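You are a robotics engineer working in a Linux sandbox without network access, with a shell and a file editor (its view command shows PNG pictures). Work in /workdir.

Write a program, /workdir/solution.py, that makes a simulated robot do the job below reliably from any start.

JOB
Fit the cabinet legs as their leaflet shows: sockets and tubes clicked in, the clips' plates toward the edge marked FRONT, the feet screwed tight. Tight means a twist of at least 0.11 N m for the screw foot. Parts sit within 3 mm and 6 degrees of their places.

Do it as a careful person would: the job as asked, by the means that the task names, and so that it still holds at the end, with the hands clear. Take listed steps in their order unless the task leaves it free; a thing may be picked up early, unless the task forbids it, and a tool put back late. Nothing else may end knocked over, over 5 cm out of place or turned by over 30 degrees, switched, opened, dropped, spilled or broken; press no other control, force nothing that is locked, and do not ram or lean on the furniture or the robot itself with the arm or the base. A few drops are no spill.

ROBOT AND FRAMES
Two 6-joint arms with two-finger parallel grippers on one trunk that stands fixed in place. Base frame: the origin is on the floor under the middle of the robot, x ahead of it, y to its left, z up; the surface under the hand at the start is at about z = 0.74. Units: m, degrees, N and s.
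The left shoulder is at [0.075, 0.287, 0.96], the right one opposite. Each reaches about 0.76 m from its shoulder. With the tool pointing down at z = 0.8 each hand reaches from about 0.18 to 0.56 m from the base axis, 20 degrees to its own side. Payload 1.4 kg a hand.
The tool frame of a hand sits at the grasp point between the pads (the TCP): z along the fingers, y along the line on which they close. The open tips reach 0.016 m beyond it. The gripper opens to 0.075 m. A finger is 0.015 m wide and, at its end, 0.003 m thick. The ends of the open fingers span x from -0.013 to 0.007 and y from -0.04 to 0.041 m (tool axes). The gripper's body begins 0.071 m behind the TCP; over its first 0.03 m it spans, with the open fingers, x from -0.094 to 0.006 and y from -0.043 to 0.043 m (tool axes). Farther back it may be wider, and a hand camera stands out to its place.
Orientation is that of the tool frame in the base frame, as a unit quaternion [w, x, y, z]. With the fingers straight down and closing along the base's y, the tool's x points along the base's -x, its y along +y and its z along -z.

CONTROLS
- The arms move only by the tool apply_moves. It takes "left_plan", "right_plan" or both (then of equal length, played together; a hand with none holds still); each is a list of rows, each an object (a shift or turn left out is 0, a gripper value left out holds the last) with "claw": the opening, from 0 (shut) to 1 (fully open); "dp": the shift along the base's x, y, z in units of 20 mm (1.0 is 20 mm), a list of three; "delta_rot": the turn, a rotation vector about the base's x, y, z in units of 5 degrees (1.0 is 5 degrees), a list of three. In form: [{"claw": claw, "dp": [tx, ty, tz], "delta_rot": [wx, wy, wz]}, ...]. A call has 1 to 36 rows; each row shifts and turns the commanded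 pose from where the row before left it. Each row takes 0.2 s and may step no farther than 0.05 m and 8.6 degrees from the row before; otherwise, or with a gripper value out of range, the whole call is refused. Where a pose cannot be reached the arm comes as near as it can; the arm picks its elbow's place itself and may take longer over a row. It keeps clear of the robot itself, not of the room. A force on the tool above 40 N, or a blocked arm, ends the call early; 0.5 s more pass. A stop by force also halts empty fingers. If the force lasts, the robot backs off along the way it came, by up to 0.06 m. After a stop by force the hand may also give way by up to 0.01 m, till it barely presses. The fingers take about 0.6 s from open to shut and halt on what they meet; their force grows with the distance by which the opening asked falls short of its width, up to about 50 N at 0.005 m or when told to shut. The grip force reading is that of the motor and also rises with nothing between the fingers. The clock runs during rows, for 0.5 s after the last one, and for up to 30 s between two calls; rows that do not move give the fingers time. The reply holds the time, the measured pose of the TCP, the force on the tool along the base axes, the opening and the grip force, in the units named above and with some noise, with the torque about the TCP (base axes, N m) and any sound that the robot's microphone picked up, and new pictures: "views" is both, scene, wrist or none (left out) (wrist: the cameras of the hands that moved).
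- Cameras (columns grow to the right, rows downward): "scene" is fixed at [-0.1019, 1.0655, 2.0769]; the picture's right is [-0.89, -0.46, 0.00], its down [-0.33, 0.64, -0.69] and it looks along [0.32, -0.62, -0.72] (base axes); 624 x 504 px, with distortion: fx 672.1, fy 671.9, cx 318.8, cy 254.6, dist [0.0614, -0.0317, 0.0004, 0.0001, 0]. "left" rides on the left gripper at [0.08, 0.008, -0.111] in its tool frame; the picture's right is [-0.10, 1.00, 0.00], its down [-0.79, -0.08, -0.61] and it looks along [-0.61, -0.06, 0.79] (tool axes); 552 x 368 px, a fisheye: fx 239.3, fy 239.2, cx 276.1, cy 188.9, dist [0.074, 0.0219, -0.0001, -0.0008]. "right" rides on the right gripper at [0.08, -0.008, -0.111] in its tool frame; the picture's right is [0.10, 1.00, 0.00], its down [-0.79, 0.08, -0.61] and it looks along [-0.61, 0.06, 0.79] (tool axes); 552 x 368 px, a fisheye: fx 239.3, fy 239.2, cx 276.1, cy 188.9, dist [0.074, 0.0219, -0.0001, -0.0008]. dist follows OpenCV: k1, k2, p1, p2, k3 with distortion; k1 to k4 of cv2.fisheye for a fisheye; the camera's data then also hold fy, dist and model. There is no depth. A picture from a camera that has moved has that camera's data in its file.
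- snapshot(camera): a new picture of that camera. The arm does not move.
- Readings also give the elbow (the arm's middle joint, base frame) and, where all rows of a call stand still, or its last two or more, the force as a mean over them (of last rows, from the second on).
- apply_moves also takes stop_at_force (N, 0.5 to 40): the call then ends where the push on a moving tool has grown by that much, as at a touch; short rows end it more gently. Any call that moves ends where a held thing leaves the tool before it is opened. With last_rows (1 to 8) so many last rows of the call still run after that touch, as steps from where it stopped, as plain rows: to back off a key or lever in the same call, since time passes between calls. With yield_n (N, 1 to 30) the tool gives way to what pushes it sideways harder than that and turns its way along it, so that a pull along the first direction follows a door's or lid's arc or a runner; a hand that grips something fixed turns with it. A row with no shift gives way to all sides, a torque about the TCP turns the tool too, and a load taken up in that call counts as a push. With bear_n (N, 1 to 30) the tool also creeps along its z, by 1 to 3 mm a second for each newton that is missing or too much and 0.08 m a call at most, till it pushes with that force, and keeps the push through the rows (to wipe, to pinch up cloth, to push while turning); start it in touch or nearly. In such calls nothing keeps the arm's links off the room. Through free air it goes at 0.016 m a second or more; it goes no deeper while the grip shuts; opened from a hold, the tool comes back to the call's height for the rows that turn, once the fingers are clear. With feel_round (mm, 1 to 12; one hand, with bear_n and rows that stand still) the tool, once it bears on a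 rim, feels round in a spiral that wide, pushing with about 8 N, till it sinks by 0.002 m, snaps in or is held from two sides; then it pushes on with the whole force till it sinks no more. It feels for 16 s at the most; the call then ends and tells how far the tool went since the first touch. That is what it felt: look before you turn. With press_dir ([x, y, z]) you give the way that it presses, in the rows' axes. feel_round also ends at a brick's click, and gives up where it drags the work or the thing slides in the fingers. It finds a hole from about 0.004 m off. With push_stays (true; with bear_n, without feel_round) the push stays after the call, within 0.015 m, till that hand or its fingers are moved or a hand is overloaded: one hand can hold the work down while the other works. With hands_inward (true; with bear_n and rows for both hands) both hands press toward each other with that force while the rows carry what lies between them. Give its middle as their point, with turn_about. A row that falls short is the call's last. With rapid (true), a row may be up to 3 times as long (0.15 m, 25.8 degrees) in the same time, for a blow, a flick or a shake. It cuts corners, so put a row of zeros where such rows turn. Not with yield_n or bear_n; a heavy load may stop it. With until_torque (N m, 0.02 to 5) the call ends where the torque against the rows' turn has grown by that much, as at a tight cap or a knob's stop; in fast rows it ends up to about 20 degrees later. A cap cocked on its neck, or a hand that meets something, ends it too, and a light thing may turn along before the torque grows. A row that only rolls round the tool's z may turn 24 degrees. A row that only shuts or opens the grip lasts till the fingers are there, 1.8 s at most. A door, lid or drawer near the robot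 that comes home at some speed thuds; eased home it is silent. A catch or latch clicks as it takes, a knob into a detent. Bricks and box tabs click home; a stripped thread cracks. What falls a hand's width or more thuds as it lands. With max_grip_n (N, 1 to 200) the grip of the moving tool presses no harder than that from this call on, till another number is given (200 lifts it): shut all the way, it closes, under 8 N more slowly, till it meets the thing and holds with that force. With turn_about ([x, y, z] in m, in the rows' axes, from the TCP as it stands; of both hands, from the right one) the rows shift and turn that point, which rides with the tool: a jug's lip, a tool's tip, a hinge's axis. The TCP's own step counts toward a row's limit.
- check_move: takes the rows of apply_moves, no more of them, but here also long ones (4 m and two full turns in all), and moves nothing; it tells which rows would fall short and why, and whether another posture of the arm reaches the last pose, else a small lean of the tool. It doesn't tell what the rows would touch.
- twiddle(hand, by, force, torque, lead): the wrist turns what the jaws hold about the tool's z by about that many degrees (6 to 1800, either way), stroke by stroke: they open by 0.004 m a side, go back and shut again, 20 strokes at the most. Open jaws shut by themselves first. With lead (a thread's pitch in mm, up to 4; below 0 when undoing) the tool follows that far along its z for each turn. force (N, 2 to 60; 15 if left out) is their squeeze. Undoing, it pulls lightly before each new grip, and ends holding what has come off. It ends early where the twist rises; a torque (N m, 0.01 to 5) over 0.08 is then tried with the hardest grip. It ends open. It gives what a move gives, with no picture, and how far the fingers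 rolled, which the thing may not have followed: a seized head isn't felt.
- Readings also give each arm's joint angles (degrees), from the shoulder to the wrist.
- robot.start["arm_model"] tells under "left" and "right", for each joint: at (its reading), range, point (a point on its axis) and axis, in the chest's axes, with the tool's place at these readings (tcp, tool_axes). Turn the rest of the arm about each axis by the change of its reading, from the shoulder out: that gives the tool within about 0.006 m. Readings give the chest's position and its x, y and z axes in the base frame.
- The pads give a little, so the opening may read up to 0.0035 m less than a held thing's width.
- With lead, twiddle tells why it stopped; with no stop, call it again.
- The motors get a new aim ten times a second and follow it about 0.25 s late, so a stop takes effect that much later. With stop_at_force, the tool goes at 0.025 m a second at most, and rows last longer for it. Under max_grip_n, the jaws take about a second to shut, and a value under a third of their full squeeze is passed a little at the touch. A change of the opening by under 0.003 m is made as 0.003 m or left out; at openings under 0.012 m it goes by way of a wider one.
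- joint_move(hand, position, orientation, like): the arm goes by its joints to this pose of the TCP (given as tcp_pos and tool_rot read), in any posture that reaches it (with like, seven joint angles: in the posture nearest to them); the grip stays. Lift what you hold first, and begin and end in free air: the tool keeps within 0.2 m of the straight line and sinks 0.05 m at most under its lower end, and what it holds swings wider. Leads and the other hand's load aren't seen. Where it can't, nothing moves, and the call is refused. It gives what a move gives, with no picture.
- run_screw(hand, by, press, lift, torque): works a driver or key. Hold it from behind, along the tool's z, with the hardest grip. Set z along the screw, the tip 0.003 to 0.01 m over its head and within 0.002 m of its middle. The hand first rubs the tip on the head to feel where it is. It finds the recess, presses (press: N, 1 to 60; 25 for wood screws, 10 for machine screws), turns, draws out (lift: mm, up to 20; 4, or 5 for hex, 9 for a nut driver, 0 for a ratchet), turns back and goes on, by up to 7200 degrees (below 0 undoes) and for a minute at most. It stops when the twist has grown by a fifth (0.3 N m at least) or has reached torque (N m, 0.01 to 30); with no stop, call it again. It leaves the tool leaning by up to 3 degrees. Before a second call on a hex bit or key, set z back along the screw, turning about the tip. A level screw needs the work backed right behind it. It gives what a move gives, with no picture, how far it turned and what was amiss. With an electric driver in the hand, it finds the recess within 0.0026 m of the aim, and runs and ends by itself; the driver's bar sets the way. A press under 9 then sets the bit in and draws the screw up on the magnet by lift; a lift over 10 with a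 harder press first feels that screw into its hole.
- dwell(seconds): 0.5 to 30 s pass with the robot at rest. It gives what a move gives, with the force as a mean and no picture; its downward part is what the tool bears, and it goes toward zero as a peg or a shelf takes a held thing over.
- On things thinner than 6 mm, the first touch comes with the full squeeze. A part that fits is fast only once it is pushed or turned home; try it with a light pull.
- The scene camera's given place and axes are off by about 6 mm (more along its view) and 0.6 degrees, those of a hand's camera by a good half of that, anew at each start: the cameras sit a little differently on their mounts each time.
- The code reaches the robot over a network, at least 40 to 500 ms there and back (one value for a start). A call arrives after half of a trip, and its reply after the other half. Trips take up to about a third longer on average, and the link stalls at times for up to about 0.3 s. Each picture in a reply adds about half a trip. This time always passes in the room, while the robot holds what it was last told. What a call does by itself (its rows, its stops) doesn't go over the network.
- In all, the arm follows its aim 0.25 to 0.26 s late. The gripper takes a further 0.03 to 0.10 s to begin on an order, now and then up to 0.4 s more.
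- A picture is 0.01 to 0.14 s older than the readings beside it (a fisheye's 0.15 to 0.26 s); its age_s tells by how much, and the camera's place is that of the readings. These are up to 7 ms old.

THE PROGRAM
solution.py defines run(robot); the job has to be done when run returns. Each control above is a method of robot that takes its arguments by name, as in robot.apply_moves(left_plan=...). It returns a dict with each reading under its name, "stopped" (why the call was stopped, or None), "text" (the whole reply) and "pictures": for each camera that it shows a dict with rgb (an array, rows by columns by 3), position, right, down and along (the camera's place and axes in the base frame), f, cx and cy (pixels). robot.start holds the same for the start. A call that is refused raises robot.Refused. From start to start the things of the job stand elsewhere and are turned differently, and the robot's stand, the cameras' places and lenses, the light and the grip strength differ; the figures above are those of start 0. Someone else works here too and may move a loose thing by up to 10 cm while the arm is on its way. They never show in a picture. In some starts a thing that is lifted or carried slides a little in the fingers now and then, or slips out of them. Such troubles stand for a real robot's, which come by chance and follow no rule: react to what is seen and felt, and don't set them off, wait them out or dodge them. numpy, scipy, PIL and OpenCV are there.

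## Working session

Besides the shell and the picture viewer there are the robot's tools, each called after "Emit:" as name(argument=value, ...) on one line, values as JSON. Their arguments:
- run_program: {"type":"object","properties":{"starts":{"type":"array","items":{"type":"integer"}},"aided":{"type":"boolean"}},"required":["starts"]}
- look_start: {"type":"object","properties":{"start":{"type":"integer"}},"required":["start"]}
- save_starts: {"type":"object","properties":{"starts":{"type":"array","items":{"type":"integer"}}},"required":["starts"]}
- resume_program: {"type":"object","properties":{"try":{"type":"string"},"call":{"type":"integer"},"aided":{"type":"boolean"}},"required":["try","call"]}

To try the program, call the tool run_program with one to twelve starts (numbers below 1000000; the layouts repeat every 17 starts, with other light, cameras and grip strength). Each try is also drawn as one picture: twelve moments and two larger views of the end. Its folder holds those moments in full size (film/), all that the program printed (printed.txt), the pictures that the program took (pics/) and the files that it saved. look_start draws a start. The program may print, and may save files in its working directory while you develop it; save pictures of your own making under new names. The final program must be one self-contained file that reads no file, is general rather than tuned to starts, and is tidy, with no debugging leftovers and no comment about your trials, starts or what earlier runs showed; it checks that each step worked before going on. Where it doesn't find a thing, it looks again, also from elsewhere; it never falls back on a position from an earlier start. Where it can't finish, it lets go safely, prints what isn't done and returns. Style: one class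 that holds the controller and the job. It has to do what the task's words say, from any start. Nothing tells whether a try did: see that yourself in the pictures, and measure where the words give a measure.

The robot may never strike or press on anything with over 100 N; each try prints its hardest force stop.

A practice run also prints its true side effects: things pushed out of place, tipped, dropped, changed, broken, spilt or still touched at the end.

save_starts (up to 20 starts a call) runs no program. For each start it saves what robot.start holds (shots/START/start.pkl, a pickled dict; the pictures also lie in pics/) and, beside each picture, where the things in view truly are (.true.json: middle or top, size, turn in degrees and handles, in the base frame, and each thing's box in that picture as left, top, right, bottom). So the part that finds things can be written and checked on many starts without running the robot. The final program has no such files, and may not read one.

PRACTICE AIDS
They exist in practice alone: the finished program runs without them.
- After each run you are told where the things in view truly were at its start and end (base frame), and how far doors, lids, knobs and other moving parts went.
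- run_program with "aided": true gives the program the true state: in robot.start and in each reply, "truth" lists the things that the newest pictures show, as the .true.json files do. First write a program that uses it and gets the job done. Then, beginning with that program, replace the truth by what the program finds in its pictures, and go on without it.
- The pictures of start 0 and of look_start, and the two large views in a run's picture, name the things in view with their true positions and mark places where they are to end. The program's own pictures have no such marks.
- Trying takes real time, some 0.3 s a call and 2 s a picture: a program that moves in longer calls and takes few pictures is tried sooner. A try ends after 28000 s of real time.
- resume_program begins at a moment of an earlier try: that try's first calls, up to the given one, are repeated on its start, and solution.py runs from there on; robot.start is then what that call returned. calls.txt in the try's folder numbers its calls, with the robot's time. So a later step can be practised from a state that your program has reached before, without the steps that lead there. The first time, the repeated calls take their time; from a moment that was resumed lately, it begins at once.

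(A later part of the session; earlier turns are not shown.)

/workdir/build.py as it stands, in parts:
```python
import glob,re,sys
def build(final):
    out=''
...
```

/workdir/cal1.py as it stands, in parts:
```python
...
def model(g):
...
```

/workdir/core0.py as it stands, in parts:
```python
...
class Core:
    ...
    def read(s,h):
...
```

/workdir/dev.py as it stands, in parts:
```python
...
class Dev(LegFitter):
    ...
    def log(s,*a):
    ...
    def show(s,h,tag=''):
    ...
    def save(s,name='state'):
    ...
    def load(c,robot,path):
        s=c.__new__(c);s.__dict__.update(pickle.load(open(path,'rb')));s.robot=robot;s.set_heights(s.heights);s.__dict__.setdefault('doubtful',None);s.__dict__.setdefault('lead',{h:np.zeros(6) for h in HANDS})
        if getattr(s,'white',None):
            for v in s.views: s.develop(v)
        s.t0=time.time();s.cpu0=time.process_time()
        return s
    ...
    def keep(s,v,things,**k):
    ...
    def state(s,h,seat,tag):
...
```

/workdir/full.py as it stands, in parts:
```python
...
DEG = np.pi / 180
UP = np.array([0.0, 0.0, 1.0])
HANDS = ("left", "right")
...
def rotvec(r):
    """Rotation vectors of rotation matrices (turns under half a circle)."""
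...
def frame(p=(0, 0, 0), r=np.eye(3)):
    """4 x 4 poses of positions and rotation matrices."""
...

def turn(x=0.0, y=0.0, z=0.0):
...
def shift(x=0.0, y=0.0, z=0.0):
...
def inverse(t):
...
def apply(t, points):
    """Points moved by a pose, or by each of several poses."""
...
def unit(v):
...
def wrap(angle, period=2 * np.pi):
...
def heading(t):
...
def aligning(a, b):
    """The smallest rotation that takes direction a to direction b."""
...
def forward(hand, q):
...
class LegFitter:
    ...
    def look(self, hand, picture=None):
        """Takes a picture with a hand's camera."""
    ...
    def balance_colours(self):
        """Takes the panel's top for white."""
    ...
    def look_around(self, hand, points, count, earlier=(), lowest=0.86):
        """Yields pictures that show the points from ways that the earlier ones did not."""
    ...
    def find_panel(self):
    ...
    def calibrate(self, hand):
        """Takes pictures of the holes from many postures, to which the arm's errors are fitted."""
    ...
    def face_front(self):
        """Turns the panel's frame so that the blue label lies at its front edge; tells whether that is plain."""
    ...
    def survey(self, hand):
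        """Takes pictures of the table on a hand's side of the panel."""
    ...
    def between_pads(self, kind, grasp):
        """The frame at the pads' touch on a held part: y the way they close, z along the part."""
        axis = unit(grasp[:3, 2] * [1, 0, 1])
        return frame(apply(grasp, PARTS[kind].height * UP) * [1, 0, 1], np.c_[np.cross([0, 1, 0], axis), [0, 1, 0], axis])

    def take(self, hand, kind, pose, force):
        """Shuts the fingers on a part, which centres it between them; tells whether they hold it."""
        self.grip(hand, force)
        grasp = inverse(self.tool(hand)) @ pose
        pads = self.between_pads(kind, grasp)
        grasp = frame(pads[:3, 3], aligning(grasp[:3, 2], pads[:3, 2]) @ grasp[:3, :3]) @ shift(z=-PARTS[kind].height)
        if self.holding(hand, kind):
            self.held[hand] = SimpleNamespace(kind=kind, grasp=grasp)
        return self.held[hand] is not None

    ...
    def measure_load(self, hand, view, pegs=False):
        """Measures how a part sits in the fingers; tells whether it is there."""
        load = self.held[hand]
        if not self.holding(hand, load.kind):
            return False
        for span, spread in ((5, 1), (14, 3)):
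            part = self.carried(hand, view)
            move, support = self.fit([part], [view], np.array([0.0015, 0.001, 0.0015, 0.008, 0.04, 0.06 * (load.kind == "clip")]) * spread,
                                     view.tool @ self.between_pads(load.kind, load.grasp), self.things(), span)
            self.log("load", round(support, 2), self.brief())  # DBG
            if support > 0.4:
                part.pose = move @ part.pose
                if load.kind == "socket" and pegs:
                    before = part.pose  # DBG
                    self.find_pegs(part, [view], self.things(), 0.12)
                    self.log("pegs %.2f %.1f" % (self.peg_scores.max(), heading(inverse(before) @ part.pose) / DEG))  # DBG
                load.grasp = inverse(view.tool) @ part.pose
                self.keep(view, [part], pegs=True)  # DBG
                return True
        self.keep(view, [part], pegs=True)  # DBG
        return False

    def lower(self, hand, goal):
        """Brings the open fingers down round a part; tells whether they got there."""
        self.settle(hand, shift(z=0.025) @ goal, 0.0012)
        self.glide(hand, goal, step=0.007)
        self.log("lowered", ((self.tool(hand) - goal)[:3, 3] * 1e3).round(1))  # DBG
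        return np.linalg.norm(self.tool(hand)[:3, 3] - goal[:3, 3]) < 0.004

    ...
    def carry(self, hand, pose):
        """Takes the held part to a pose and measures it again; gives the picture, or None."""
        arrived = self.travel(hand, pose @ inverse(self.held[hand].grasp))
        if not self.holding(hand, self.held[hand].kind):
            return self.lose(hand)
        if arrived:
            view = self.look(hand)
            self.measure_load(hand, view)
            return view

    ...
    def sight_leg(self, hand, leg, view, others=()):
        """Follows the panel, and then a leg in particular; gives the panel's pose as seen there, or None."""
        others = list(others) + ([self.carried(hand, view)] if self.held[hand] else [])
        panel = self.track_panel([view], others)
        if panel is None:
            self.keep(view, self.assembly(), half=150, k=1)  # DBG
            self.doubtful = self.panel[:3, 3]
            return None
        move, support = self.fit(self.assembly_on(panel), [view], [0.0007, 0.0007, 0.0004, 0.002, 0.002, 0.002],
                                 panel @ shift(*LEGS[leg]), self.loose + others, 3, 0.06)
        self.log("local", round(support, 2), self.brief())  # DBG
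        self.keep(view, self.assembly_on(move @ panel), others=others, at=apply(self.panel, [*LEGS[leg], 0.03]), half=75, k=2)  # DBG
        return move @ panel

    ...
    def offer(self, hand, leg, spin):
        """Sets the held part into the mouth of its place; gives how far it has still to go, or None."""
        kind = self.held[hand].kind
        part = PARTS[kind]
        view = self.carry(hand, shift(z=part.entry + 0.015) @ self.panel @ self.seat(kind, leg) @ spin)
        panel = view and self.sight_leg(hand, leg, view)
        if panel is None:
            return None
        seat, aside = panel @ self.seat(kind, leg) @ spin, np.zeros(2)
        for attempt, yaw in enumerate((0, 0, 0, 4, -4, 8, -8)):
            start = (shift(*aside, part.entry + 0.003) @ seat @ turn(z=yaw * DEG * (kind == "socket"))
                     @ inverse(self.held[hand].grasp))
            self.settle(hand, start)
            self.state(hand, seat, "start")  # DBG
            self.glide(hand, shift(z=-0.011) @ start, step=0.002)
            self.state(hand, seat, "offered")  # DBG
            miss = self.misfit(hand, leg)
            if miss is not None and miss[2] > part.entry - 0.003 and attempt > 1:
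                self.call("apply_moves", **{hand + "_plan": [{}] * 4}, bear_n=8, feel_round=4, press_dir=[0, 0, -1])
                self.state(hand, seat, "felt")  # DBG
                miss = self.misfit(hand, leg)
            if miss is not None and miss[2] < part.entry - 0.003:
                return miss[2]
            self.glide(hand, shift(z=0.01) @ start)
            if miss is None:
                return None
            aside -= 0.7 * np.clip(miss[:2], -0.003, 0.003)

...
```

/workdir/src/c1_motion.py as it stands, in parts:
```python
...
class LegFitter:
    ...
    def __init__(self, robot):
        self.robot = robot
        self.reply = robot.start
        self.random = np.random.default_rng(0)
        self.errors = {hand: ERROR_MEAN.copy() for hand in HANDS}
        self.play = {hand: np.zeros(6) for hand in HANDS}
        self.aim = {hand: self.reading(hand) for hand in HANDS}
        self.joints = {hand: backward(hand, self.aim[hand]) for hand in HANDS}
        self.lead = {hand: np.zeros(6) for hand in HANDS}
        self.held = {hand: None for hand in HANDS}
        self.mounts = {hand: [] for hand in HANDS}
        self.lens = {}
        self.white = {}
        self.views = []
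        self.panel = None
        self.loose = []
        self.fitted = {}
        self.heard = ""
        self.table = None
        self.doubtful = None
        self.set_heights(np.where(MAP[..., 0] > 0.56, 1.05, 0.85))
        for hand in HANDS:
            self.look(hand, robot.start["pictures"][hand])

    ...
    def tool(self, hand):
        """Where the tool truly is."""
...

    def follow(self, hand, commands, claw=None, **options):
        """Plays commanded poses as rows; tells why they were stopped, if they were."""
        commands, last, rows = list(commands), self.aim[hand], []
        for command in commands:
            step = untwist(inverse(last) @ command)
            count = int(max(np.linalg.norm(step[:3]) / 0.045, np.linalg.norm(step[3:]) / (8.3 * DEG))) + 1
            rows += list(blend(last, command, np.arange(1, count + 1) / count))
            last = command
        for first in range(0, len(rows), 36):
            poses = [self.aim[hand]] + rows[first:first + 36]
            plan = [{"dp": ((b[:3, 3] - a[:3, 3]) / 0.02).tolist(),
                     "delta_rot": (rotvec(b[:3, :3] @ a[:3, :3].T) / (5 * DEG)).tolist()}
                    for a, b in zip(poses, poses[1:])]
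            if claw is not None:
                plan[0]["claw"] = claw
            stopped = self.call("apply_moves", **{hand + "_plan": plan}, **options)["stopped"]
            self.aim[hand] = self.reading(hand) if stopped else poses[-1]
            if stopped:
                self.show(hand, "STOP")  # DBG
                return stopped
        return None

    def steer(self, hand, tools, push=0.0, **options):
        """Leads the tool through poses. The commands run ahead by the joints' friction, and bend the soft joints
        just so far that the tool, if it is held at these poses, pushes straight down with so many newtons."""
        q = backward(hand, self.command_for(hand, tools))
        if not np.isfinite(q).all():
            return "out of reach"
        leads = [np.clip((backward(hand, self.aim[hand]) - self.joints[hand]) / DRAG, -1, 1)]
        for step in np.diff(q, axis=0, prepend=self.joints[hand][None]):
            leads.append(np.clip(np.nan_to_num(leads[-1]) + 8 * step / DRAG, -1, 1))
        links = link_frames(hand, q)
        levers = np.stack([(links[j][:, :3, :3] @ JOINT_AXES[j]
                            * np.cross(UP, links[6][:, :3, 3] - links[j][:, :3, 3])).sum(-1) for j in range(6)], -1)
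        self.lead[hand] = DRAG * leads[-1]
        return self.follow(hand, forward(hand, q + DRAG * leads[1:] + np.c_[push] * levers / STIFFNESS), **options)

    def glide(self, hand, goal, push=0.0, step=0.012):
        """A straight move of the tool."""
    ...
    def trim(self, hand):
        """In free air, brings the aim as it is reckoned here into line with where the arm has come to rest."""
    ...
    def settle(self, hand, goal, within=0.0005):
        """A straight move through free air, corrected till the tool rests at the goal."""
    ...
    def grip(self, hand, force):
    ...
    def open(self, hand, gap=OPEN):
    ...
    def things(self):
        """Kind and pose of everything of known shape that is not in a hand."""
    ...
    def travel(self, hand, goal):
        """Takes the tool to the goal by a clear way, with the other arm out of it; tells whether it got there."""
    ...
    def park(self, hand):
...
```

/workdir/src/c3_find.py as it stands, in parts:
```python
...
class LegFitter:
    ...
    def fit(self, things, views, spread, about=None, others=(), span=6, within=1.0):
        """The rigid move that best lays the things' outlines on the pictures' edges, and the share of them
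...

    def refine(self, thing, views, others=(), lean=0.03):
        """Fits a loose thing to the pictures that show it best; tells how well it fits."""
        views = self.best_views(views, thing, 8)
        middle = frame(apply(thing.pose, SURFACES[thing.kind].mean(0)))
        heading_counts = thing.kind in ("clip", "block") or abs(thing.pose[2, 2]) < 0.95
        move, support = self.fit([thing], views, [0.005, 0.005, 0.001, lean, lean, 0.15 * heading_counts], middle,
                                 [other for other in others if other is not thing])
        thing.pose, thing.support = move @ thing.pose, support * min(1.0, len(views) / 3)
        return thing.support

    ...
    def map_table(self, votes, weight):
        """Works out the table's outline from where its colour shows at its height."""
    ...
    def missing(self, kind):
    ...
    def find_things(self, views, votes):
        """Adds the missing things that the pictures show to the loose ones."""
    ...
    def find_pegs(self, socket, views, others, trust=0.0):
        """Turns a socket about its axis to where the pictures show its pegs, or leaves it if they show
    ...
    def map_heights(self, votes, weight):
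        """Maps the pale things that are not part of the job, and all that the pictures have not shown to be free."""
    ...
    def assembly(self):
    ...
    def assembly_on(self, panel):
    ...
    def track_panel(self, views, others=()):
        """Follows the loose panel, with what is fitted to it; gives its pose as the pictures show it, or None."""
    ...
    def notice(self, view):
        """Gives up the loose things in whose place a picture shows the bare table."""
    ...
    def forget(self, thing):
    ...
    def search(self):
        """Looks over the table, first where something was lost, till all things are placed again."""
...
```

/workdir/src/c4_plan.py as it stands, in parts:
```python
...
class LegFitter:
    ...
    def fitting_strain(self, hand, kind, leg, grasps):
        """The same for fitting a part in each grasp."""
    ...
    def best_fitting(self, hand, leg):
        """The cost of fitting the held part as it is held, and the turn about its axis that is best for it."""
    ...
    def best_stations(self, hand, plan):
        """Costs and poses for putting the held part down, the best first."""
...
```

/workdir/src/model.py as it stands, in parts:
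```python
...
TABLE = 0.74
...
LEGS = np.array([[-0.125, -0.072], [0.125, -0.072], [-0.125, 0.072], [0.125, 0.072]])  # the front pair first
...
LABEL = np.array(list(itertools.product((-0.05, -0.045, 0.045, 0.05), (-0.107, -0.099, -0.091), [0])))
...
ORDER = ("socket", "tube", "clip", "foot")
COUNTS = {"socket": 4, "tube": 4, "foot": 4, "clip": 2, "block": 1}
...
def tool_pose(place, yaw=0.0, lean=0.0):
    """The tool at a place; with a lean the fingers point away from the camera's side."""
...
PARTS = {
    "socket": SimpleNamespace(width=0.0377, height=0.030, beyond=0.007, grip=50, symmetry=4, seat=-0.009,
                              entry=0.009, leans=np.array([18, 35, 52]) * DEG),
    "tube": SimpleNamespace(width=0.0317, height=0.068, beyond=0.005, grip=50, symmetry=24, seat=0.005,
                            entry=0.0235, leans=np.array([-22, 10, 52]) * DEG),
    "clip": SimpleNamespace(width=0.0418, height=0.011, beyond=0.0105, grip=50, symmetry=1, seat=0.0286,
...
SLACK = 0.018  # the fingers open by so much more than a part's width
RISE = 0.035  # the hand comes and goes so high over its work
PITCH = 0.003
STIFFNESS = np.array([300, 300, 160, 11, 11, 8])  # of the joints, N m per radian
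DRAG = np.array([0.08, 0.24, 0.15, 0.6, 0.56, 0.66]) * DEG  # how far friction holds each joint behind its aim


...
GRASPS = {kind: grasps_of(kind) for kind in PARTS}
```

```bash
cd /workdir && sed 's/np.float64//' runs/024_start34/dbg.txt | awk -F'[# ]' '($2>=333 && $2<=338)' | grep -v "load\|panel\|local" | cut -c1-170; python3 - <<'E'
p='/workdir/src/c1_motion.py';s=open(p).read()
s=s.replace('''        return self.follow(hand, forward(hand, q + DRAG * leads[1:] + np.c_[push] * levers / STIFFNESS), **options)
''','''        commands = list(forward(hand, q + DRAG * leads[1:] + push * levers / STIFFNESS))
        return self.follow(hand, commands + commands[-1:] * 2, **options)
''')
s=s.replace('def follow(self, hand, commands, claw=None, **options):','def follow(self, hand, commands, **options):').replace('''            if claw is not None:
                plan[0]["claw"] = claw
''','').replace("commands, last, rows = list(commands), self.aim[hand], []","last, rows = self.aim[hand], []")
s=s.replace("        self.heard = \"\"\n","        self.fast = set()\n        self.heard = \"\"\n")
open(p,'w').write(s)

p='/workdir/src/c3_find.py';s=open(p).read()
s=s.replace('''    def refine(self''','''    def match(self, thing, views, spread, about=None):
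        """Moves a thing to where the pictures show it, if need be from some way off; tells how well it fits there."""
        others = [other for other in self.things() if other is not thing]
        move, support = self.fit([thing], views, spread, about, others, 5)
        if support < 0.55:
            move, support = max((move, support), self.fit([thing], views, 2.5 * np.array(spread), about, others, 14),
                                key=lambda result: result[1])
        if support > 0.3:
            thing.pose = move @ thing.pose
        return support

    def refine(self''')
open(p,'w').write(s)

p='/workdir/src/c4_plan.py';s=open(p).read()
s+='''
    def longest_stroke(self, leg):
        """The hand that can turn a foot farthest in one go, and the grasps that it passes through, clockwise."""
        part, best = PARTS["foot"], (0, None, None)
        others = [thing for thing in self.things() if thing.kind != "foot" or not self.at_leg(thing, leg)]
        for hand, lean in itertools.product(HANDS, np.arange(-10, 51, 10) * DEG):
            grasps = tool_pose(part.height * UP, -STROKE_STEP * np.arange(90), lean) @ shift(-0.001, 0, -part.beyond)
            strain = self.strain(hand, self.panel @ self.seat("foot", leg) @ grasps, part.width + SLACK, others, 0.05)
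            runs, _ = ndimage.label(strain < 1.2)
            if runs.any():
                run = np.flatnonzero(runs == 1 + np.bincount(runs)[1:].argmax())[:30]
                if len(run) * np.cos(lean) ** 2 > max(best[0], 2):
                    best = len(run) * np.cos(lean) ** 2, hand, grasps[run]
        return best[1:]

    def at_leg(self, thing, leg):
        return np.linalg.norm(apply(inverse(self.panel), thing.pose[:3, 3])[:2] - LEGS[leg]) < 0.01
'''
open(p,'w').write(s)
p='/workdir/src/model.py';s=open(p).read()
s=s.replace("PITCH = 0.003\n","PITCH = 0.003\nTHREAD = 0.012  # a foot that is set into its tube stands so far over its seat\nSTROKE_STEP = 8 * DEG\n")
open(p,'w').write(s)
p='/workdir/dev.py';s=open(p).read()
s=s.replace("s.__dict__.setdefault('doubtful',None)","s.__dict__.setdefault('doubtful',None);s.__dict__.setdefault('fast',set())")
open(p,'w').write(s)
E
cat > src/c5_handle.py <<'E'
from src.colour import *


class LegFitter:

    # ------------------------------------------------------------ handling parts

    def holding(self, hand, kind):
        return abs(self.gap(hand) - PARTS[kind].width + 0.001) < 0.0035

    def between_pads(self, kind, grasp):
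        """The frame at the pads' touch on a held part: y the way they close, z along the part."""
        axis = unit(grasp[:3, 2] * [1, 0, 1])
        return frame(apply(grasp, PARTS[kind].height * UP) * [1, 0, 1], np.c_[np.cross([0, 1, 0], axis), [0, 1, 0], axis])

    def take(self, hand, thing):
        """Shuts the fingers on a part, which centres it between them; tells whether they hold it."""
        self.grip(hand, PARTS[thing.kind].grip)
        grasp = inverse(self.tool(hand)) @ thing.pose
        pads = self.between_pads(thing.kind, grasp)
        grasp = frame(pads[:3, 3], aligning(grasp[:3, 2], pads[:3, 2]) @ grasp[:3, :3])
        if self.holding(hand, thing.kind):
            self.held[hand] = SimpleNamespace(kind=thing.kind, grasp=grasp @ shift(z=-PARTS[thing.kind].height))
        return self.held[hand] is not None

    def let_go(self, hand, kind):
        self.open(hand, PARTS[kind].width + SLACK)
        self.rise(hand, 0.07 if kind == "clip" else RISE)

    def carried(self, hand, view):
        return SimpleNamespace(kind=self.held[hand].kind, pose=view.tool @ self.held[hand].grasp)

    def measure_load(self, hand, view, pegs=False):
        """Measures how a part sits in the fingers; tells whether the picture shows it there."""
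        load, part = self.held[hand], self.carried(hand, view)
        spread = [0.0015, 0.001, 0.0015, 0.008, 0.04, 0.06 * (load.kind == "clip")]
        support = self.match(part, [view], spread, view.tool @ self.between_pads(load.kind, load.grasp))
        self.log("load", round(support, 2), self.change(view.tool @ load.grasp, part.pose))  # DBG
        if support > 0.4:
            if load.kind == "socket" and pegs:
                before = part.pose  # DBG
                self.find_pegs(part, [view], self.things(), 0.12)
                self.log("pegs %.2f %.1f" % (self.peg_scores.max(), heading(inverse(before) @ part.pose) / DEG))  # DBG
            load.grasp = inverse(view.tool) @ part.pose
        self.keep(view, [part], pegs=True)  # DBG
        return support > 0.4

    def still_held(self, hand):
        """Tells whether the hand has its part; if that has slipped out, the hand draws back."""
        if self.held[hand] and not self.holding(hand, self.held[hand].kind):
            self.show(hand, "LOST")  # DBG
            self.doubtful = self.tool(hand)[:3, 3] * [1, 1, 0] + TABLE * UP
            self.held[hand] = None
            self.rise(hand)
            self.open(hand)
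        return self.held[hand] is not None

    def lower(self, hand, goal):
        """Brings the open fingers down round a part; tells whether they got there."""
        self.settle(hand, shift(z=0.025) @ goal, 0.0012)
        self.glide(hand, goal, step=0.007)
        self.log("lowered", ((self.tool(hand) - goal)[:3, 3] * 1e3).round(1))  # DBG
        return np.linalg.norm(self.tool(hand)[:3, 3] - goal[:3, 3]) < 0.0045

    def rise(self, hand, height=RISE):
        if not self.glide(hand, shift(z=height) @ self.tool(hand)):
            self.trim(hand)

    def pick(self, plan):
        """Picks up a loose part and measures it in the fingers; tells whether the hand has it."""
        hand, thing = plan.hand, plan.thing
        thing.tries = getattr(thing, "tries", 0) + 1
        self.open(hand, PARTS[thing.kind].width + SLACK)
        if not self.travel(hand, shift(z=RISE) @ thing.pose @ plan.grasp):
            return False
        view = self.look(hand)
        self.notice(view)
        before = thing.pose  # DBG
        turning = 0.1 * (thing.kind == "clip" or abs(thing.pose[2, 2]) < 0.95)
        support = self.match(thing, [view], [0.003, 0.003, 0.0007, 0.005, 0.005, turning])
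        self.log("pick", hand, thing.kind, thing.pose[:3, 3], round(support, 2), self.change(before, thing.pose))  # DBG
        self.keep(view, [thing])  # DBG
        if support < 0.35:
            self.forget(thing)
        if self.doubtful is not None:
            return False
        if not (self.lower(hand, thing.pose @ plan.grasp) and self.take(hand, thing)):
            self.show(hand, "PICK FAILED")  # DBG
            self.let_go(hand, thing.kind)
            self.forget(thing)
            return False
        self.loose = [other for other in self.loose if other is not thing]
        self.rise(hand)
        if self.still_held(hand) and not self.measure_load(hand, self.look(hand), pegs=True):
            self.show(hand, "UNSEEN LOAD")  # DBG
            self.glide(hand, shift(z=0.002) @ thing.pose @ plan.grasp, step=0.004)
            self.let_go(hand, thing.kind)
            self.forget(thing)
        return self.held[hand] is not None

    def carry(self, hand, pose):
        """Takes the held part to a pose and measures it again; gives the picture, or None."""
        arrived = self.travel(hand, pose @ inverse(self.held[hand].grasp))
        if not (self.still_held(hand) and arrived):
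            return None
        view = self.look(hand)
        self.measure_load(hand, view)
        return view

    def put_down(self, hand, pose):
        kind = self.held[hand].kind
        if self.carry(hand, shift(z=0.02) @ pose) is None:
            return
        goal = pose @ inverse(self.held[hand].grasp)
        self.settle(hand, shift(z=0.005) @ goal, 0.0012)
        self.glide(hand, shift(z=-0.002) @ goal, step=0.003)
        self.state(hand, pose, "put")  # DBG
        if self.still_held(hand):
            self.loose.append(SimpleNamespace(kind=kind, pose=pose))
            self.let_go(hand, kind)

    # ------------------------------------------------------------ fitting parts

    def sight_leg(self, hand, leg, view, others=()):
        """Follows the panel, and then a leg in particular; gives the panel's pose as seen there, or None."""
        others = list(others) + ([self.carried(hand, view)] if self.held[hand] else [])
        panel = self.track_panel([view], others)
        if panel is None:
            self.log("PANEL UNSEEN")  # DBG
            self.keep(view, self.assembly(), half=150, k=1)  # DBG
            self.doubtful = self.panel[:3, 3]
            return None
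        move, support = self.fit(self.assembly_on(panel), [view], [0.0007, 0.0007, 0.0004, 0.002, 0.002, 0.002],
                                 panel @ shift(*LEGS[leg]), self.loose + others, 3, 0.06)
        self.log("local", round(support, 2), self.change(panel @ shift(*LEGS[leg]), move @ panel @ shift(*LEGS[leg])))  # DBG
        self.keep(view, self.assembly_on(move @ panel), others=others, at=apply(self.panel, [*LEGS[leg], 0.03]), half=75, k=2)  # DBG
        return move @ panel

    def misfit(self, hand, leg):
        """Looks how high the held part is over its seat, how it is turned, and how far aside it is
        if it stands on the rim."""
        if not self.still_held(hand):
            return None
        kind, view = self.held[hand].kind, self.look(hand)
        panel = self.sight_leg(hand, leg, view) if self.measure_load(hand, view) else None
        if panel is None:
            return None
        part = self.carried(hand, view).pose
        miss, sight = (part - panel @ self.seat(kind, leg))[:3, 3], (part - view.pose)[:3, 3]
        aside = miss + sight * (PARTS[kind].entry - miss[2]) / sight[2]
        self.log("   MISFIT", kind, (miss * 1e3).round(1), (aside[:2] * 1e3).round(1), "%.1f" % (wrap(heading(inverse(panel) @ part), np.pi / 2) / DEG))  # DBG
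        return SimpleNamespace(height=miss[2], aside=aside[:2], yaw=heading(inverse(panel) @ part))

    def offer(self, hand, leg, spin):
        """Sets the held part into the mouth of its place; gives how far it has still to go, or None."""
        kind = self.held[hand].kind
        part = PARTS[kind]
        view = self.carry(hand, shift(z=part.entry + 0.015) @ self.panel @ self.seat(kind, leg) @ spin)
        panel = view and self.sight_leg(hand, leg, view)
        if panel is None or np.isinf(self.fitting_strain(hand, kind, leg, (spin @ inverse(self.held[hand].grasp))[None])):
            return None
        seat, aside = panel @ self.seat(kind, leg) @ spin, np.zeros(2)
        for attempt, yaw in enumerate((0, 0, 0, 3, -3, 6, -6, 0)):
            start = (shift(*aside, part.entry + 0.003) @ seat @ turn(z=yaw * DEG * (kind == "socket"))
                     @ inverse(self.held[hand].grasp))
            self.settle(hand, start)
            self.state(hand, seat, "start")  # DBG
            self.glide(hand, shift(z=-0.011) @ start, step=0.002)
            self.state(hand, seat, "offered")  # DBG
            miss = self.misfit(hand, leg)
            if miss and miss.height < part.entry - 0.002:
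                return miss
            self.rise(hand, 0.012)
            if miss is None:
                return None
            aside += self.random.normal(0, 0.0004 * (attempt > 1), 2) - 0.7 * np.clip(miss.aside, -0.003, 0.003)

    def push_home(self, hand, leg, miss):
        """Pushes harder and harder till the part clicks or is seen on its seat; tells whether it got there."""
        kind, self.heard = self.held[hand].kind, ""
        axis = frame((self.tool(hand) @ self.held[hand].grasp)[:3, 3])
        goal = axis @ shift(z=-miss.height) @ turn(z=-miss.yaw * (kind == "clip")) @ inverse(axis) @ self.tool(hand)
        for force in (6, 12, 18, 24, 29, 34):
            stopped = self.glide(hand, goal, force, step=0.004)
            self.state(hand, axis @ shift(z=-miss.height), "push %d" % force) if miss else None  # DBG
            home = "snap" in self.heard
            if not home and (stopped or force >= (18 if kind == "clip" else 34)):
                miss = self.misfit(hand, leg)
                home = bool(miss) and miss.height < 0.0012
            if home or stopped or not miss:
                break
        self.glide(hand, shift(z=0.003) @ self.tool(hand))
        return home

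    def inspect(self, hand, kind, leg):
        """Looks how a fitted part sits; gives its pose as seen, or None."""
        seat, view = self.fitted.pop((kind, leg)), self.look(hand)
        panel = self.sight_leg(hand, leg, view, [SimpleNamespace(kind=kind, pose=self.panel @ seat)])
        if panel is None:
            self.fitted[kind, leg] = seat
            return None
        part = SimpleNamespace(kind=kind, pose=panel @ seat)
        support = self.match(part, [view], [0.0003, 0.0003, 0.004, 0.005, 0.005, 0.1 * (kind == "clip")])
        self.fitted[kind, leg] = self.on_axis(kind, leg, inverse(panel) @ part.pose)
        self.log("INSPECT", kind, leg, round(support, 2), self.change(panel @ self.seat(kind, leg), part.pose))  # DBG
        self.keep(view, [part], others=self.assembly_on(panel))  # DBG
        if support < 0.35:
            self.doubtful = self.panel[:3, 3]
            return None
        return panel @ self.fitted[kind, leg]

    def on_axis(self, kind, leg, pose):
        return shift(*LEGS[leg], pose[2, 3]) @ turn(z=heading(pose))

    def install(self, hand, leg, spin):
        """Sets the held part into its place and, but for a foot, pushes it home."""
        kind = self.held[hand].kind
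        miss = self.offer(hand, leg, spin)
        if miss is None:
            return
        if kind != "foot" and not self.push_home(hand, leg, miss) and kind != "clip":
            self.rise(hand, PARTS[kind].entry + 0.01)
        elif self.still_held(hand):
            self.fitted[kind, leg] = shift(z=THREAD * (kind == "foot")) @ self.seat(kind, leg) @ spin
            self.let_go(hand, kind)
            self.inspect(hand, kind, leg)
        self.still_held(hand)

    def reach_for(self, hand, kind, leg, grasp):
        """Brings the open fingers round a part that is in its place; gives the part's pose, or None."""
        self.open(hand, PARTS[kind].width + SLACK)
        if not self.travel(hand, shift(z=0.07 if kind == "clip" else RISE) @ self.panel @ self.fitted[kind, leg] @ grasp):
            return None
        pose = self.inspect(hand, kind, leg)
        if pose is None or self.lower(hand, pose @ grasp):
            return pose
        self.let_go(hand, kind)

    def reseat(self, kind, leg):
        """Grips a part that is in its place but not home, and pushes it again."""
        seat, grasps = self.fitted.pop((kind, leg)), GRASPS[kind][0]
        costs = np.array([self.fitting_strain(hand, kind, leg, grasps) for hand in HANDS])
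        side, best = np.unravel_index(np.argmin(costs + self.random.random(costs.shape)), costs.shape)
        hand, self.fitted[kind, leg] = HANDS[side], seat
        pose = self.reach_for(hand, kind, leg, grasps[best]) if np.isfinite(costs.min()) else None
        self.log("RESEAT", kind, leg, hand, pose is not None)  # DBG
        if pose is None:
            return
        if self.take(hand, SimpleNamespace(kind=kind, pose=pose)):
            del self.fitted[kind, leg]
            miss = self.misfit(hand, leg)
            self.fitted[kind, leg] = self.seat(kind, leg) if miss and self.push_home(hand, leg, miss) else seat
        self.let_go(hand, kind)
        self.inspect(hand, kind, leg)

    def screw(self, leg):
        """Turns a foot stroke by stroke, till it is down and stops the hand twice running."""
        hand, grasps = self.longest_stroke(leg)
        foot = hand and self.reach_for(hand, "foot", leg, grasps[0])
        if foot is None:
            return
        angles, gap = STROKE_STEP * np.arange(len(grasps)), PARTS["foot"].width + SLACK
        self.log("stroke", hand, round(angles[-1] / DEG), round(np.arctan2(-grasps[0, 2, 0], -grasps[0, 2, 2]) / DEG))  # DBG
        stops = seated = 0
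        for count in range(8 + int(10 * np.pi / angles[-1])):
            height = self.height("foot", leg)
            self.grip(hand, min(14 + 4 * seated, 30))
            if not self.holding(hand, "foot"):
                break
            tools = shift(z=-np.minimum(PITCH * angles / (2 * np.pi), max(height, 0))) @ foot @ grasps
            push = min(4 + 2 * count, 10) if height > THREAD - 0.0015 else 2
            stopped = self.steer(hand, tools[1:], push, until_torque=0.2)
            reached = np.argmin(np.linalg.norm(tools[:, :3, 1] - self.tool(hand)[:3, 1], axis=1))
            self.log("   TURN h %.1f" % (height * 1e3), round(angles[reached] / DEG), self.reply[hand + "_torque"][2], self.reply[hand + "_force"], stopped and stopped[:90])  # DBG
            self.open(hand, gap)
            self.fitted["foot", leg] = self.fitted["foot", leg] @ shift(z=tools[reached, 2, 3] - tools[0, 2, 3])
            self.steer(hand, shift(z=tools[reached, 2, 3] - tools[0, 2, 3]) @ foot @ grasps[reached::-1])
            self.trim(hand)
            foot = self.inspect(hand, "foot", leg)
            if foot is None:
                break
            down = self.height("foot", leg) < 0.0015
            seated += down
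            stops = stops + 1 if down and stopped and (not stops or angles[reached] < 45 * DEG) else 0
            if stops == 2:
                self.tight.add(leg)
                break
            self.settle(hand, foot @ grasps[0], 0.0015)
        self.let_go(hand, "foot")

    # ------------------------------------------------------------ the job

    def height(self, kind, leg):
        """How far a fitted part was last seen over its seat."""
        return self.fitted[kind, leg][2, 3] - PARTS[kind].seat

    def done(self, kind, leg):
        if (kind, leg) not in self.fitted or self.height(kind, leg) > 0.002:
            return False
        if kind == "clip":
            return abs(heading(self.fitted[kind, leg])) < 3.5 * DEG
        return kind != "foot" or leg in self.tight

    def undone(self, kind):
        """The legs that still want work on a part, the farthest first."""
        legs = [leg for leg in range(COUNTS[kind]) if not self.done(kind, leg)]
        return sorted(legs, key=lambda leg: -apply(self.panel, [*LEGS[leg], 0])[0])

    def bring(self, kind, leg):
        """Picks up a part, and fits it or puts it where it can be grasped better; tells whether there was a way."""
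        plan = self.plan(kind, leg, 45) or self.plan(kind, leg, 150)
        self.log("plan", kind, leg, plan and "%s %.1f %.0f" % (plan.hand, plan.cost, np.arctan2(-plan.grasp[2, 0], -plan.grasp[2, 2]) / DEG))  # DBG
        if plan is None or not self.pick(plan):
            return plan is not None
        hand = plan.hand
        stations = self.best_stations(hand, plan)
        for _ in range(2):
            cost, spin = self.best_fitting(hand, leg) if self.held[hand] else (np.inf, None)
            if cost < (stations[0][0] if stations else np.inf) and self.doubtful is None:
                self.install(hand, leg, spin)
        for pose in [pose for _, pose in stations[:8]] + [plan.thing.pose]:
            if self.held[hand]:
                self.put_down(hand, pose)
        return True

    def fit_all(self, kind):
        """Works on the parts of one kind till all are home; tells whether they are."""
        setbacks = 0
        for _ in range(10 * COUNTS[kind]):
            if self.doubtful is not None:
                self.search()
            legs = self.undone(kind)
            if not legs or any(self.held.values()) or setbacks > 5:
                break
            leg = legs[setbacks % len(legs)]
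            if (kind, leg) in self.fitted:
                self.screw(leg) if kind == "foot" else self.reseat(kind, leg)
            elif not self.bring(kind, leg):
                setbacks += 1
                if self.missing(kind):
                    self.doubtful = self.panel[:3, 3]
        return not self.undone(kind)

    def prepare(self):
        """Finds the panel, calibrates both arms against it, and finds the parts and what else is on the table."""
        if not self.find_panel():
            return False
        for hand in HANDS:
            if not self.calibrate(hand):
                return False
            self.survey(hand)
        for hand in HANDS * 2:
            if self.face_front():
                break
            ends = np.vstack([apply(side, LABEL) for side in (self.panel, self.panel @ turn(z=np.pi))])
            list(self.look_around(hand, ends, 3))
        else:
            return False
        self.balance_colours()
        votes, weight = self.votes(self.views)
        self.map_table(votes, weight)
        self.find_things(self.views, votes)
        self.map_heights(votes, weight)
        self.log("found", {kind: self.missing(kind) for kind in COUNTS}, [round(float(t.support), 2) for t in self.loose])  # DBG
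        if any(map(self.missing, ORDER)):
            self.doubtful = self.panel[:3, 3]
        return True

    def leave(self):
        """Lets go of all, takes the hands clear and says what is not done."""
        for hand in HANDS:
            self.park(hand)
        self.log("END", {kind: self.undone(kind) for kind in ORDER})  # DBG

    def run(self):
        if self.prepare():
            all(self.fit_all(kind) for kind in ORDER)
        self.leave()


def run(robot):
    LegFitter(robot).run()
E
sed -i 's/self.fast = set()/self.tight = set()/' src/c1_motion.py; sed -i "s/setdefault('fast',set())/setdefault('tight',set())/" dev.py
cat >> dev.py <<'E'
    def change(s,a,b):
        return ' '.join('%.1f'%x for x in np.r_[(b-a)[:3,3]*1e3,rotvec(b[:3,:3]@a[:3,:3].T)/DEG])
E
python3 build.py
cat > solution.py <<'E'
import sys,os;sys.path.insert(0,'/workdir')
from dev import *
def run(robot):
    s=Dev(robot)
    try: s.run()
    finally: s.save()
E
cat > rep.py <<'E'
import sys,glob,re
for d in sorted(glob.glob('/workdir/runs/%s*'%sys.argv[1])):
    try: L=open(d+'/dbg.txt').read().splitlines()
    except FileNotFoundError: continue
    out=[];
    for l in L:
        w=l.split();c=w[0]
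        if w[2]=='plan': out.append(('\n  ' if not out or w[3] not in ''.join(out) else ' ')+('%s%s'%(w[3],w[4]) if not out or w[3] not in ''.join(out) else w[4])+(w[5][0]+w[7] if len(w)>7 else 'NONE'))
        elif 'MISFIT' in l: out.append('.')
        elif 'snap' in l and 'push' in l: out.append('s'+w[3])
        elif 'TURN' in l: out.append('T' if l.endswith('None') else '!')
        elif w[2]=='search': out.append('(search%s)'%c)
        else:
            for k in('LOST','PICK FAILED','UNSEEN LOAD','PANEL UNSEEN','RESEAT','no route','gone'):
                if k in l: out.append('(%s%s)'%(k,c))
            if 'STOP' in l and 'torque' not in l and 'twist' not in l: out.append('(STOP%s)'%c)
            if w[2] in('END','saved'): out.append('\n  '+l)
    print(d.split('/')[-1],''.join(out))
E
```

```text
#333 790s    offered [-3.3  2.7 55.3] [ 0.   0.1 -0.2] lag [ 2.6 -1.2 -4. ] F [-0.8, -0.3, 10.1] Tz -0.03 gap 0.0398 
#334 790s    MISFIT [ 0.6 -0.1 55.4] [-3.3  2.3] [ 0.5  0.1 -0.6]
#335 794s    push 6 [-0.5  0.2  0.8] [-0.2 -0.1  0.4] lag [-1.3  1.9 -6.4] F [-1.1, 0.6, 13.9] Tz -0.04 gap 0.0398 
#336 795s    push 12 [-0.6  0.4 -1.3] [ 0.1 -0.1  0.4] lag [-7.   5.4 -6.9] F [-2.4, 1.3, 15.8] Tz 0.09 gap 0.0398 
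#337 796s    push 18 [-1.2  1.  -2.1] [0.1 0.1 0.5] lag [-10.5   4.5  -9.5] F [-0.5, -0.2, 23.5] Tz 0.13 gap 0.0398 
#338 797s    relaxed [ 0.5 -0.3 -0.1] [-0.1 -0.3  0.4] lag [-2.4  1.4  2.3] F [5.3, -2.4, -4.8] Tz 0.09 gap 0.0398 
```

Emit:
run_program(starts=[51,53,54,55], aided=true)

```text
start 51: the program ran to its end; ended at 985 s after 540 calls; force stops 0; side effects: none; picture: runs/025_start51/film.png
truly, at the start (base frame, m): cabinet floor panel middle [0.422, -0.001, 0.749], turned -101.0 degrees; plinth clip middle [0.289, 0.318, 0.751], turned 157.0 degrees; plinth clip middle [0.277, 0.241, 0.751], turned -96.0 degrees; leg socket middle [0.58, 0.339, 0.759], turned -115.0 degrees; leg tube middle [0.445, 0.237, 0.782], turned -73.0 degrees; screw foot middle [0.278, -0.299, 0.759], turned -65.0 degrees; leg socket middle [0.634, -0.274, 0.759], turned -96.0 degrees; leg tube middle [0.454, 0.308, 0.782], turned -85.0 degrees; screw foot middle [0.537, -0.353, 0.759], turned 65.0 degrees; leg socket middle [0.568, 0.247, 0.759], turned -81.0 degrees; leg tube middle [0.373, 0.271, 0.782], turned -88.0 degrees; screw foot middle [0.549, -0.438, 0.759], turned -87.0 degrees; leg socket middle [0.521, -0.259, 0.759], turned 128.0 degrees; leg tube middle [0.368, 0.341, 0.782], turned -71.0 degrees; screw foot middle [0.418, -0.415, 0.759], turned 55.0 degrees; thick pine block middle [0.395, -0.28, 0.753], turned -90.0 degrees
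truly, at the end (base frame, m): cabinet floor panel middle [0.42, -0.001, 0.749], turned -100.0 degrees; plinth clip middle [0.321, -0.11, 0.797], turned -101.0 degrees; plinth clip middle [0.366, 0.136, 0.797], turned -100.0 degrees; leg socket middle [0.515, 0.109, 0.767], turned -10.0 degrees; leg tube middle [0.469, -0.138, 0.805], turned -159.0 degrees; screw foot middle [0.278, -0.299, 0.759], turned -65.0 degrees; leg socket middle [0.373, 0.135, 0.767], turned -100.0 degrees; leg tube middle [0.328, -0.111, 0.805], turned -80.0 degrees; screw foot middle [0.537, -0.353, 0.759], turned 65.0 degrees; leg socket middle [0.328, -0.111, 0.767], turned -10.0 degrees; leg tube middle [0.373, 0.135, 0.805], turned -23.0 degrees; screw foot middle [0.549, -0.438, 0.759], turned -87.0 degrees; leg socket middle [0.47, -0.137, 0.767], turned -100.0 degrees; leg tube middle [0.515, 0.108, 0.805], turned -66.0 degrees; screw foot middle [0.515, 0.108, 0.858], turned -31.0 degrees; green lever breaker middle [0.375, -0.49, 0.778], turned -93.0 degrees

start 53: the program did not end by itself; ended at 594 s after 334 calls; force stops 0; side effects: none; picture: runs/025_start53/film.png
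truly, at the start (base frame, m): cabinet floor panel middle [0.329, -0.097, 0.749], turned -97.0 degrees; plinth clip middle [0.24, 0.226, 0.751], turned 179.0 degrees; plinth clip middle [0.224, 0.127, 0.751], turned -93.0 degrees; leg socket middle [0.483, 0.23, 0.759], turned -112.0 degrees; leg tube middle [0.388, 0.132, 0.782], turned -72.0 degrees; screw foot middle [0.203, -0.44, 0.759], turned -152.0 degrees; leg socket middle [0.526, -0.509, 0.759], turned 123.0 degrees; leg tube middle [0.4, 0.235, 0.756], turned 159.0 degrees; screw foot middle [0.371, -0.528, 0.759], turned 133.0 degrees; leg socket middle [0.515, 0.068, 0.759], turned -87.0 degrees; leg tube middle [0.313, 0.133, 0.782], turned -85.0 degrees; screw foot middle [0.262, -0.4, 0.757], turned 17.0 degrees; leg socket middle [0.48, -0.345, 0.759], turned -74.0 degrees; leg tube middle [0.325, 0.225, 0.782], turned -90.0 degrees; screw foot middle [0.524, -0.25, 0.759], turned -79.0 degrees; thick pine block middle [0.345, -0.38, 0.753], turned -90.0 degrees
truly, at the end (base frame, m): cabinet floor panel middle [0.33, -0.097, 0.749], turned -96.0 degrees; plinth clip middle [0.24, 0.226, 0.751], turned 179.0 degrees; leg socket middle [0.273, 0.035, 0.767], turned 174.0 degrees; leg tube middle [0.416, 0.019, 0.805], turned -18.0 degrees; screw foot middle [0.203, -0.44, 0.759], turned -152.0 degrees; leg socket middle [0.416, 0.019, 0.767], turned -96.0 degrees; leg tube middle [0.4, 0.235, 0.756], turned 159.0 degrees; screw foot middle [0.371, -0.528, 0.759], turned 133.0 degrees; leg socket middle [0.245, -0.213, 0.768], turned -6.0 degrees; leg tube middle [0.313, 0.133, 0.782], turned -85.0 degrees; screw foot middle [0.262, -0.4, 0.757], turned 17.0 degrees; leg socket middle [0.388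, -0.229, 0.767], turned 174.0 degrees; leg tube middle [0.325, 0.225, 0.782], turned -90.0 degrees; screw foot middle [0.524, -0.25, 0.759], turned -79.0 degrees; thick pine block middle [0.345, -0.38, 0.753], turned -90.0 degrees; cabinet leg leaflet middle [0.686, -0.028, 0.873], turned -89.0 degrees

start 54: the program ran to its end; ended at 1073 s after 552 calls; force stops 0; side effects: none; picture: runs/025_start54/film.png
truly, at the start (base frame, m): cabinet floor panel middle [0.439, -0.005, 0.749], turned 96.0 degrees; plinth clip middle [0.26, 0.343, 0.751], turned -76.0 degrees; plinth clip middle [0.273, 0.259, 0.751], turned -118.0 degrees; leg socket middle [0.545, 0.33, 0.759], turned -48.0 degrees; leg tube middle [0.447, 0.234, 0.756], turned 138.0 degrees; screw foot middle [0.392, -0.42, 0.759], turned 3.0 degrees; leg socket middle [0.528, -0.339, 0.759], turned -80.0 degrees; leg tube middle [0.432, 0.327, 0.782], turned -75.0 degrees; screw foot middle [0.642, -0.386, 0.759], turned 179.0 degrees; leg socket middle [0.585, 0.233, 0.759], turned -91.0 degrees; leg tube middle [0.376, 0.233, 0.782], turned -73.0 degrees; screw foot middle [0.329, -0.343, 0.76], turned 49.0 degrees; leg socket middle [0.578, -0.254, 0.759], turned -75.0 degrees; leg tube middle [0.369, 0.34, 0.782], turned -87.0 degrees; screw foot middle [0.42, -0.231, 0.766], turned -77.0 degrees; thick pine block middle [0.39, -0.279, 0.753], turned -77.0 degrees
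truly, at the end (base frame, m): cabinet floor panel middle [0.437, -0.004, 0.749], turned 96.0 degrees; plinth clip middle [0.501, 0.129, 0.797], turned 96.0 degrees; plinth clip middle [0.528, -0.12, 0.797], turned 96.0 degrees; leg socket middle [0.351, 0.112, 0.767], turned -84.0 degrees; leg tube middle [0.351, 0.113, 0.805], turned 40.0 degrees; screw foot middle [0.521, -0.121, 0.858], turned 159.0 degrees; leg socket middle [0.521, -0.121, 0.767], turned 6.0 degrees; leg tube middle [0.377, -0.136, 0.805], turned -68.0 degrees; screw foot middle [0.642, -0.386, 0.759], turned 179.0 degrees; leg socket middle [0.494, 0.128, 0.767], turned 96.0 degrees; leg tube middle [0.521, -0.121, 0.805], turned -171.0 degrees; screw foot middle [0.329, -0.343, 0.76], turned 49.0 degrees; leg socket middle [0.377, -0.136, 0.767], turned -84.0 degrees; leg tube middle [0.494, 0.128, 0.805], turned -126.0 degrees; screw foot middle [0.42, -0.231, 0.766], turned -77.0 degrees; green lever breaker middle [0.375, -0.49, 0.778], turned -93.0 degrees

start 55: the program did not end by itself; ended at 897 s after 464 calls; force stops 0; side effects: wl clip0 is still touched; picture: runs/025_start55/film.png
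truly, at the start (base frame, m): cabinet floor panel middle [0.423, -0.157, 0.749], turned 90.0 degrees; plinth clip middle [0.247, 0.178, 0.751], turned -69.0 degrees; plinth clip middle [0.22, 0.031, 0.751], turned -91.0 degrees; leg socket middle [0.502, 0.191, 0.759], turned -58.0 degrees; leg tube middle [0.393, 0.104, 0.756], turned 151.0 degrees; screw foot middle [0.234, -0.4, 0.759], turned -167.0 degrees; leg socket middle [0.517, -0.491, 0.759], turned -70.0 degrees; leg tube middle [0.389, 0.181, 0.782], turned -96.0 degrees; screw foot middle [0.388, -0.496, 0.757], turned 173.0 degrees; leg socket middle [0.516, 0.079, 0.759], turned 157.0 degrees; leg tube middle [0.325, 0.058, 0.782], turned -106.0 degrees; screw foot middle [0.228, -0.517, 0.759], turned -95.0 degrees; leg socket middle [0.476, -0.388, 0.759], turned -82.0 degrees; leg tube middle [0.316, 0.198, 0.782], turned -98.0 degrees; screw foot middle [0.223, -0.31, 0.759], turned 146.0 degrees; thick pine block middle [0.35, -0.415, 0.753], turned -87.0 degrees
truly, at the end (base frame, m): cabinet floor panel middle [0.421, -0.157, 0.749], turned 89.0 degrees; plinth clip middle [0.498, -0.283, 0.859], turned 89.0 degrees; plinth clip middle [0.501, -0.033, 0.797], turned 89.0 degrees; leg socket middle [0.349, -0.031, 0.767], turned 179.0 degrees; leg tube middle [0.345, -0.281, 0.805], turned 99.0 degrees; screw foot middle [0.234, -0.4, 0.759], turned -167.0 degrees; leg socket middle [0.493, -0.033, 0.767], turned -91.0 degrees; leg tube middle [0.349, -0.031, 0.805], turned -143.0 degrees; screw foot middle [0.388, -0.496, 0.757], turned 173.0 degrees; leg socket middle [0.346, -0.281, 0.768], turned 89.0 degrees; leg tube middle [0.493, -0.033, 0.805], turned -151.0 degrees; screw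 foot middle [0.228, -0.517, 0.759], turned -95.0 degrees; leg socket middle [0.49, -0.283, 0.768], turned -1.0 degrees; leg tube middle [0.489, -0.283, 0.805], turned 138.0 degrees; screw foot middle [0.223, -0.31, 0.759], turned 146.0 degrees; thick pine block middle [0.35, -0.415, 0.753], turned -87.0 degrees
```

```bash
cd /workdir; python3 rep.py 025
```

```text
025_start51 
  socket2l30.s18 3r30.s12 0r30.s12 1l30..s24
  tube2l10.s18 3l-0 3r10.s12 0l10.s12 1l10..s18
  clip0l10..... 1l10........
  foot2r-0 2l20..(no route#502)(no route#503)(no route#504)(no route#505)(no route#506)(no route#507)(no route#508)(no route#509)(no route#510)(no route#511)(no route#512)(no route#513)(no route#514)(no route#515)(no route#516)(no route#517)(no route#518)(no route#519)(no route#520)(no route#521)(no route#522)(no route#523)(no route#524)(no route#525)(no route#526)(no route#527)(no route#528)(no route#529)(no route#530)(no route#531)(no route#532)(no route#533)(no route#534)(no route#535)(no route#536)(no route#537)(no route#538)(no route#539)
  #540 985s END {'socket': [], 'tube': [], 'clip': [], 'foot': [2, 3, 0, 1]}
  #540 985s saved state cpu 342 real 2057
025_start53 
  socket2r30...........s18 3r30.....s12 0l30..s12 1r30.s6
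  tube2l10.s12
025_start54 
  socket0r30..s12 1l30.s12 2r30..s18 3l30.s12
  tube0l-0 0r10.s18 1l10.s18 2l20....s18 3l120 3l50 3l10.s18
  clip0l-0 0r20....... 1l-10..
  foot0r20.(no route#513)(no route#514)(no route#515)(no route#516)(no route#517)(no route#518)(no route#519)(no route#520)(no route#521)(no route#522)(no route#523)(no route#524)(no route#525)(no route#526)(no route#527)(no route#528)(no route#529)(no route#530)(no route#531)(no route#532)(no route#533)(no route#534)(no route#535)(no route#536)(no route#537)(no route#538)(no route#539)(no route#540)(no route#541)(no route#542)(no route#543)(no route#544)(no route#545)(no route#546)(no route#547)(no route#548)(no route#549)(no route#550)(no route#551)
  #552 1073s END {'socket': [], 'tube': [], 'clip': [], 'foot': [0, 1, 2, 3]}
  #552 1073s saved state cpu 326 real 2122
025_start55 
  socket1r30...s18 0r30...s12 3l30..s12 2r30...s12
  tube1r-0..s18 0l-10 0r10.s18 3l10.s18 2l120 2r60 2r10.s12
  clip1r-0 1r20.. 0l-20 0r10..
```

```bash
cd /workdir; for s in 53 55; do echo == $s; tail -5 runs/025_start$s/printed.txt | cut -c1-300; tail -2 runs/025_start$s/dbg.txt | cut -c1-200; ls runs/025_start$s; tail -2 runs/025_start$s/calls.txt | cut -c1-200; done; free -m; grep -n "no route" runs/025_start51/dbg.txt | head -2; ls -la runs/025_start51/state.pkl; df -h /workdir | tail -1; cat /sys/fs/cgroup/memory.max /sys/fs/cgroup/memory.peak /sys/fs/cgroup/memory.events 2>/dev/null
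```

```text
== 53
#329 588s    push 6 [-1.1  0.3 -1.7] [ 0.3 -0.  53.1] lag [-0.8  1.1 -6.8] F [4.6, -2.7, 12.4] Tz 0.01 gap 0.0302 
#330 589s    push 12 [-1.5  0.5 -3.3] [ 0.4  0.  53.1] lag [-6.5  4.5 -9.7] F [-0.6, 0.5, 12.9] Tz 0.05 gap 0.0302 ['heard: snap']
calls.txt
dbg.txt
film
film.png
o
pics
printed.txt
solution.py
333 593.5 s apply_moves
334 593.6 s snapshot
== 55
#463 896s    offered [ 0.7  0.1 58.9] [-0.1 -0.3  0.1] lag [ 1.1  0.5 -7.6] F [3.1, 0.4, 14.8] Tz -0.04 gap 0.0408 
#464 896s load 0.46 -0.7 -0.1 0.6 -0.0 0.9 -0.3
calls.txt
dbg.txt
film
film.png
o
pics
printed.txt
solution.py
463 896.4 s apply_moves
464 896.5 s snapshot
               total        used        free      shared  buff/cache   available
Mem:            3984         269        3809          13          59        3715
Swap:              0           0           0
302:#502 947s no route left [0.5164 0.1096 0.9153]
303:#503 948s no route left [0.5164 0.1096 0.9153]
-rw-r--r-- 1 agent agent 72055767 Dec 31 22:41 runs/025_start51/state.pkl
/dev/vda        252G  4.5G   77G   6% /
```

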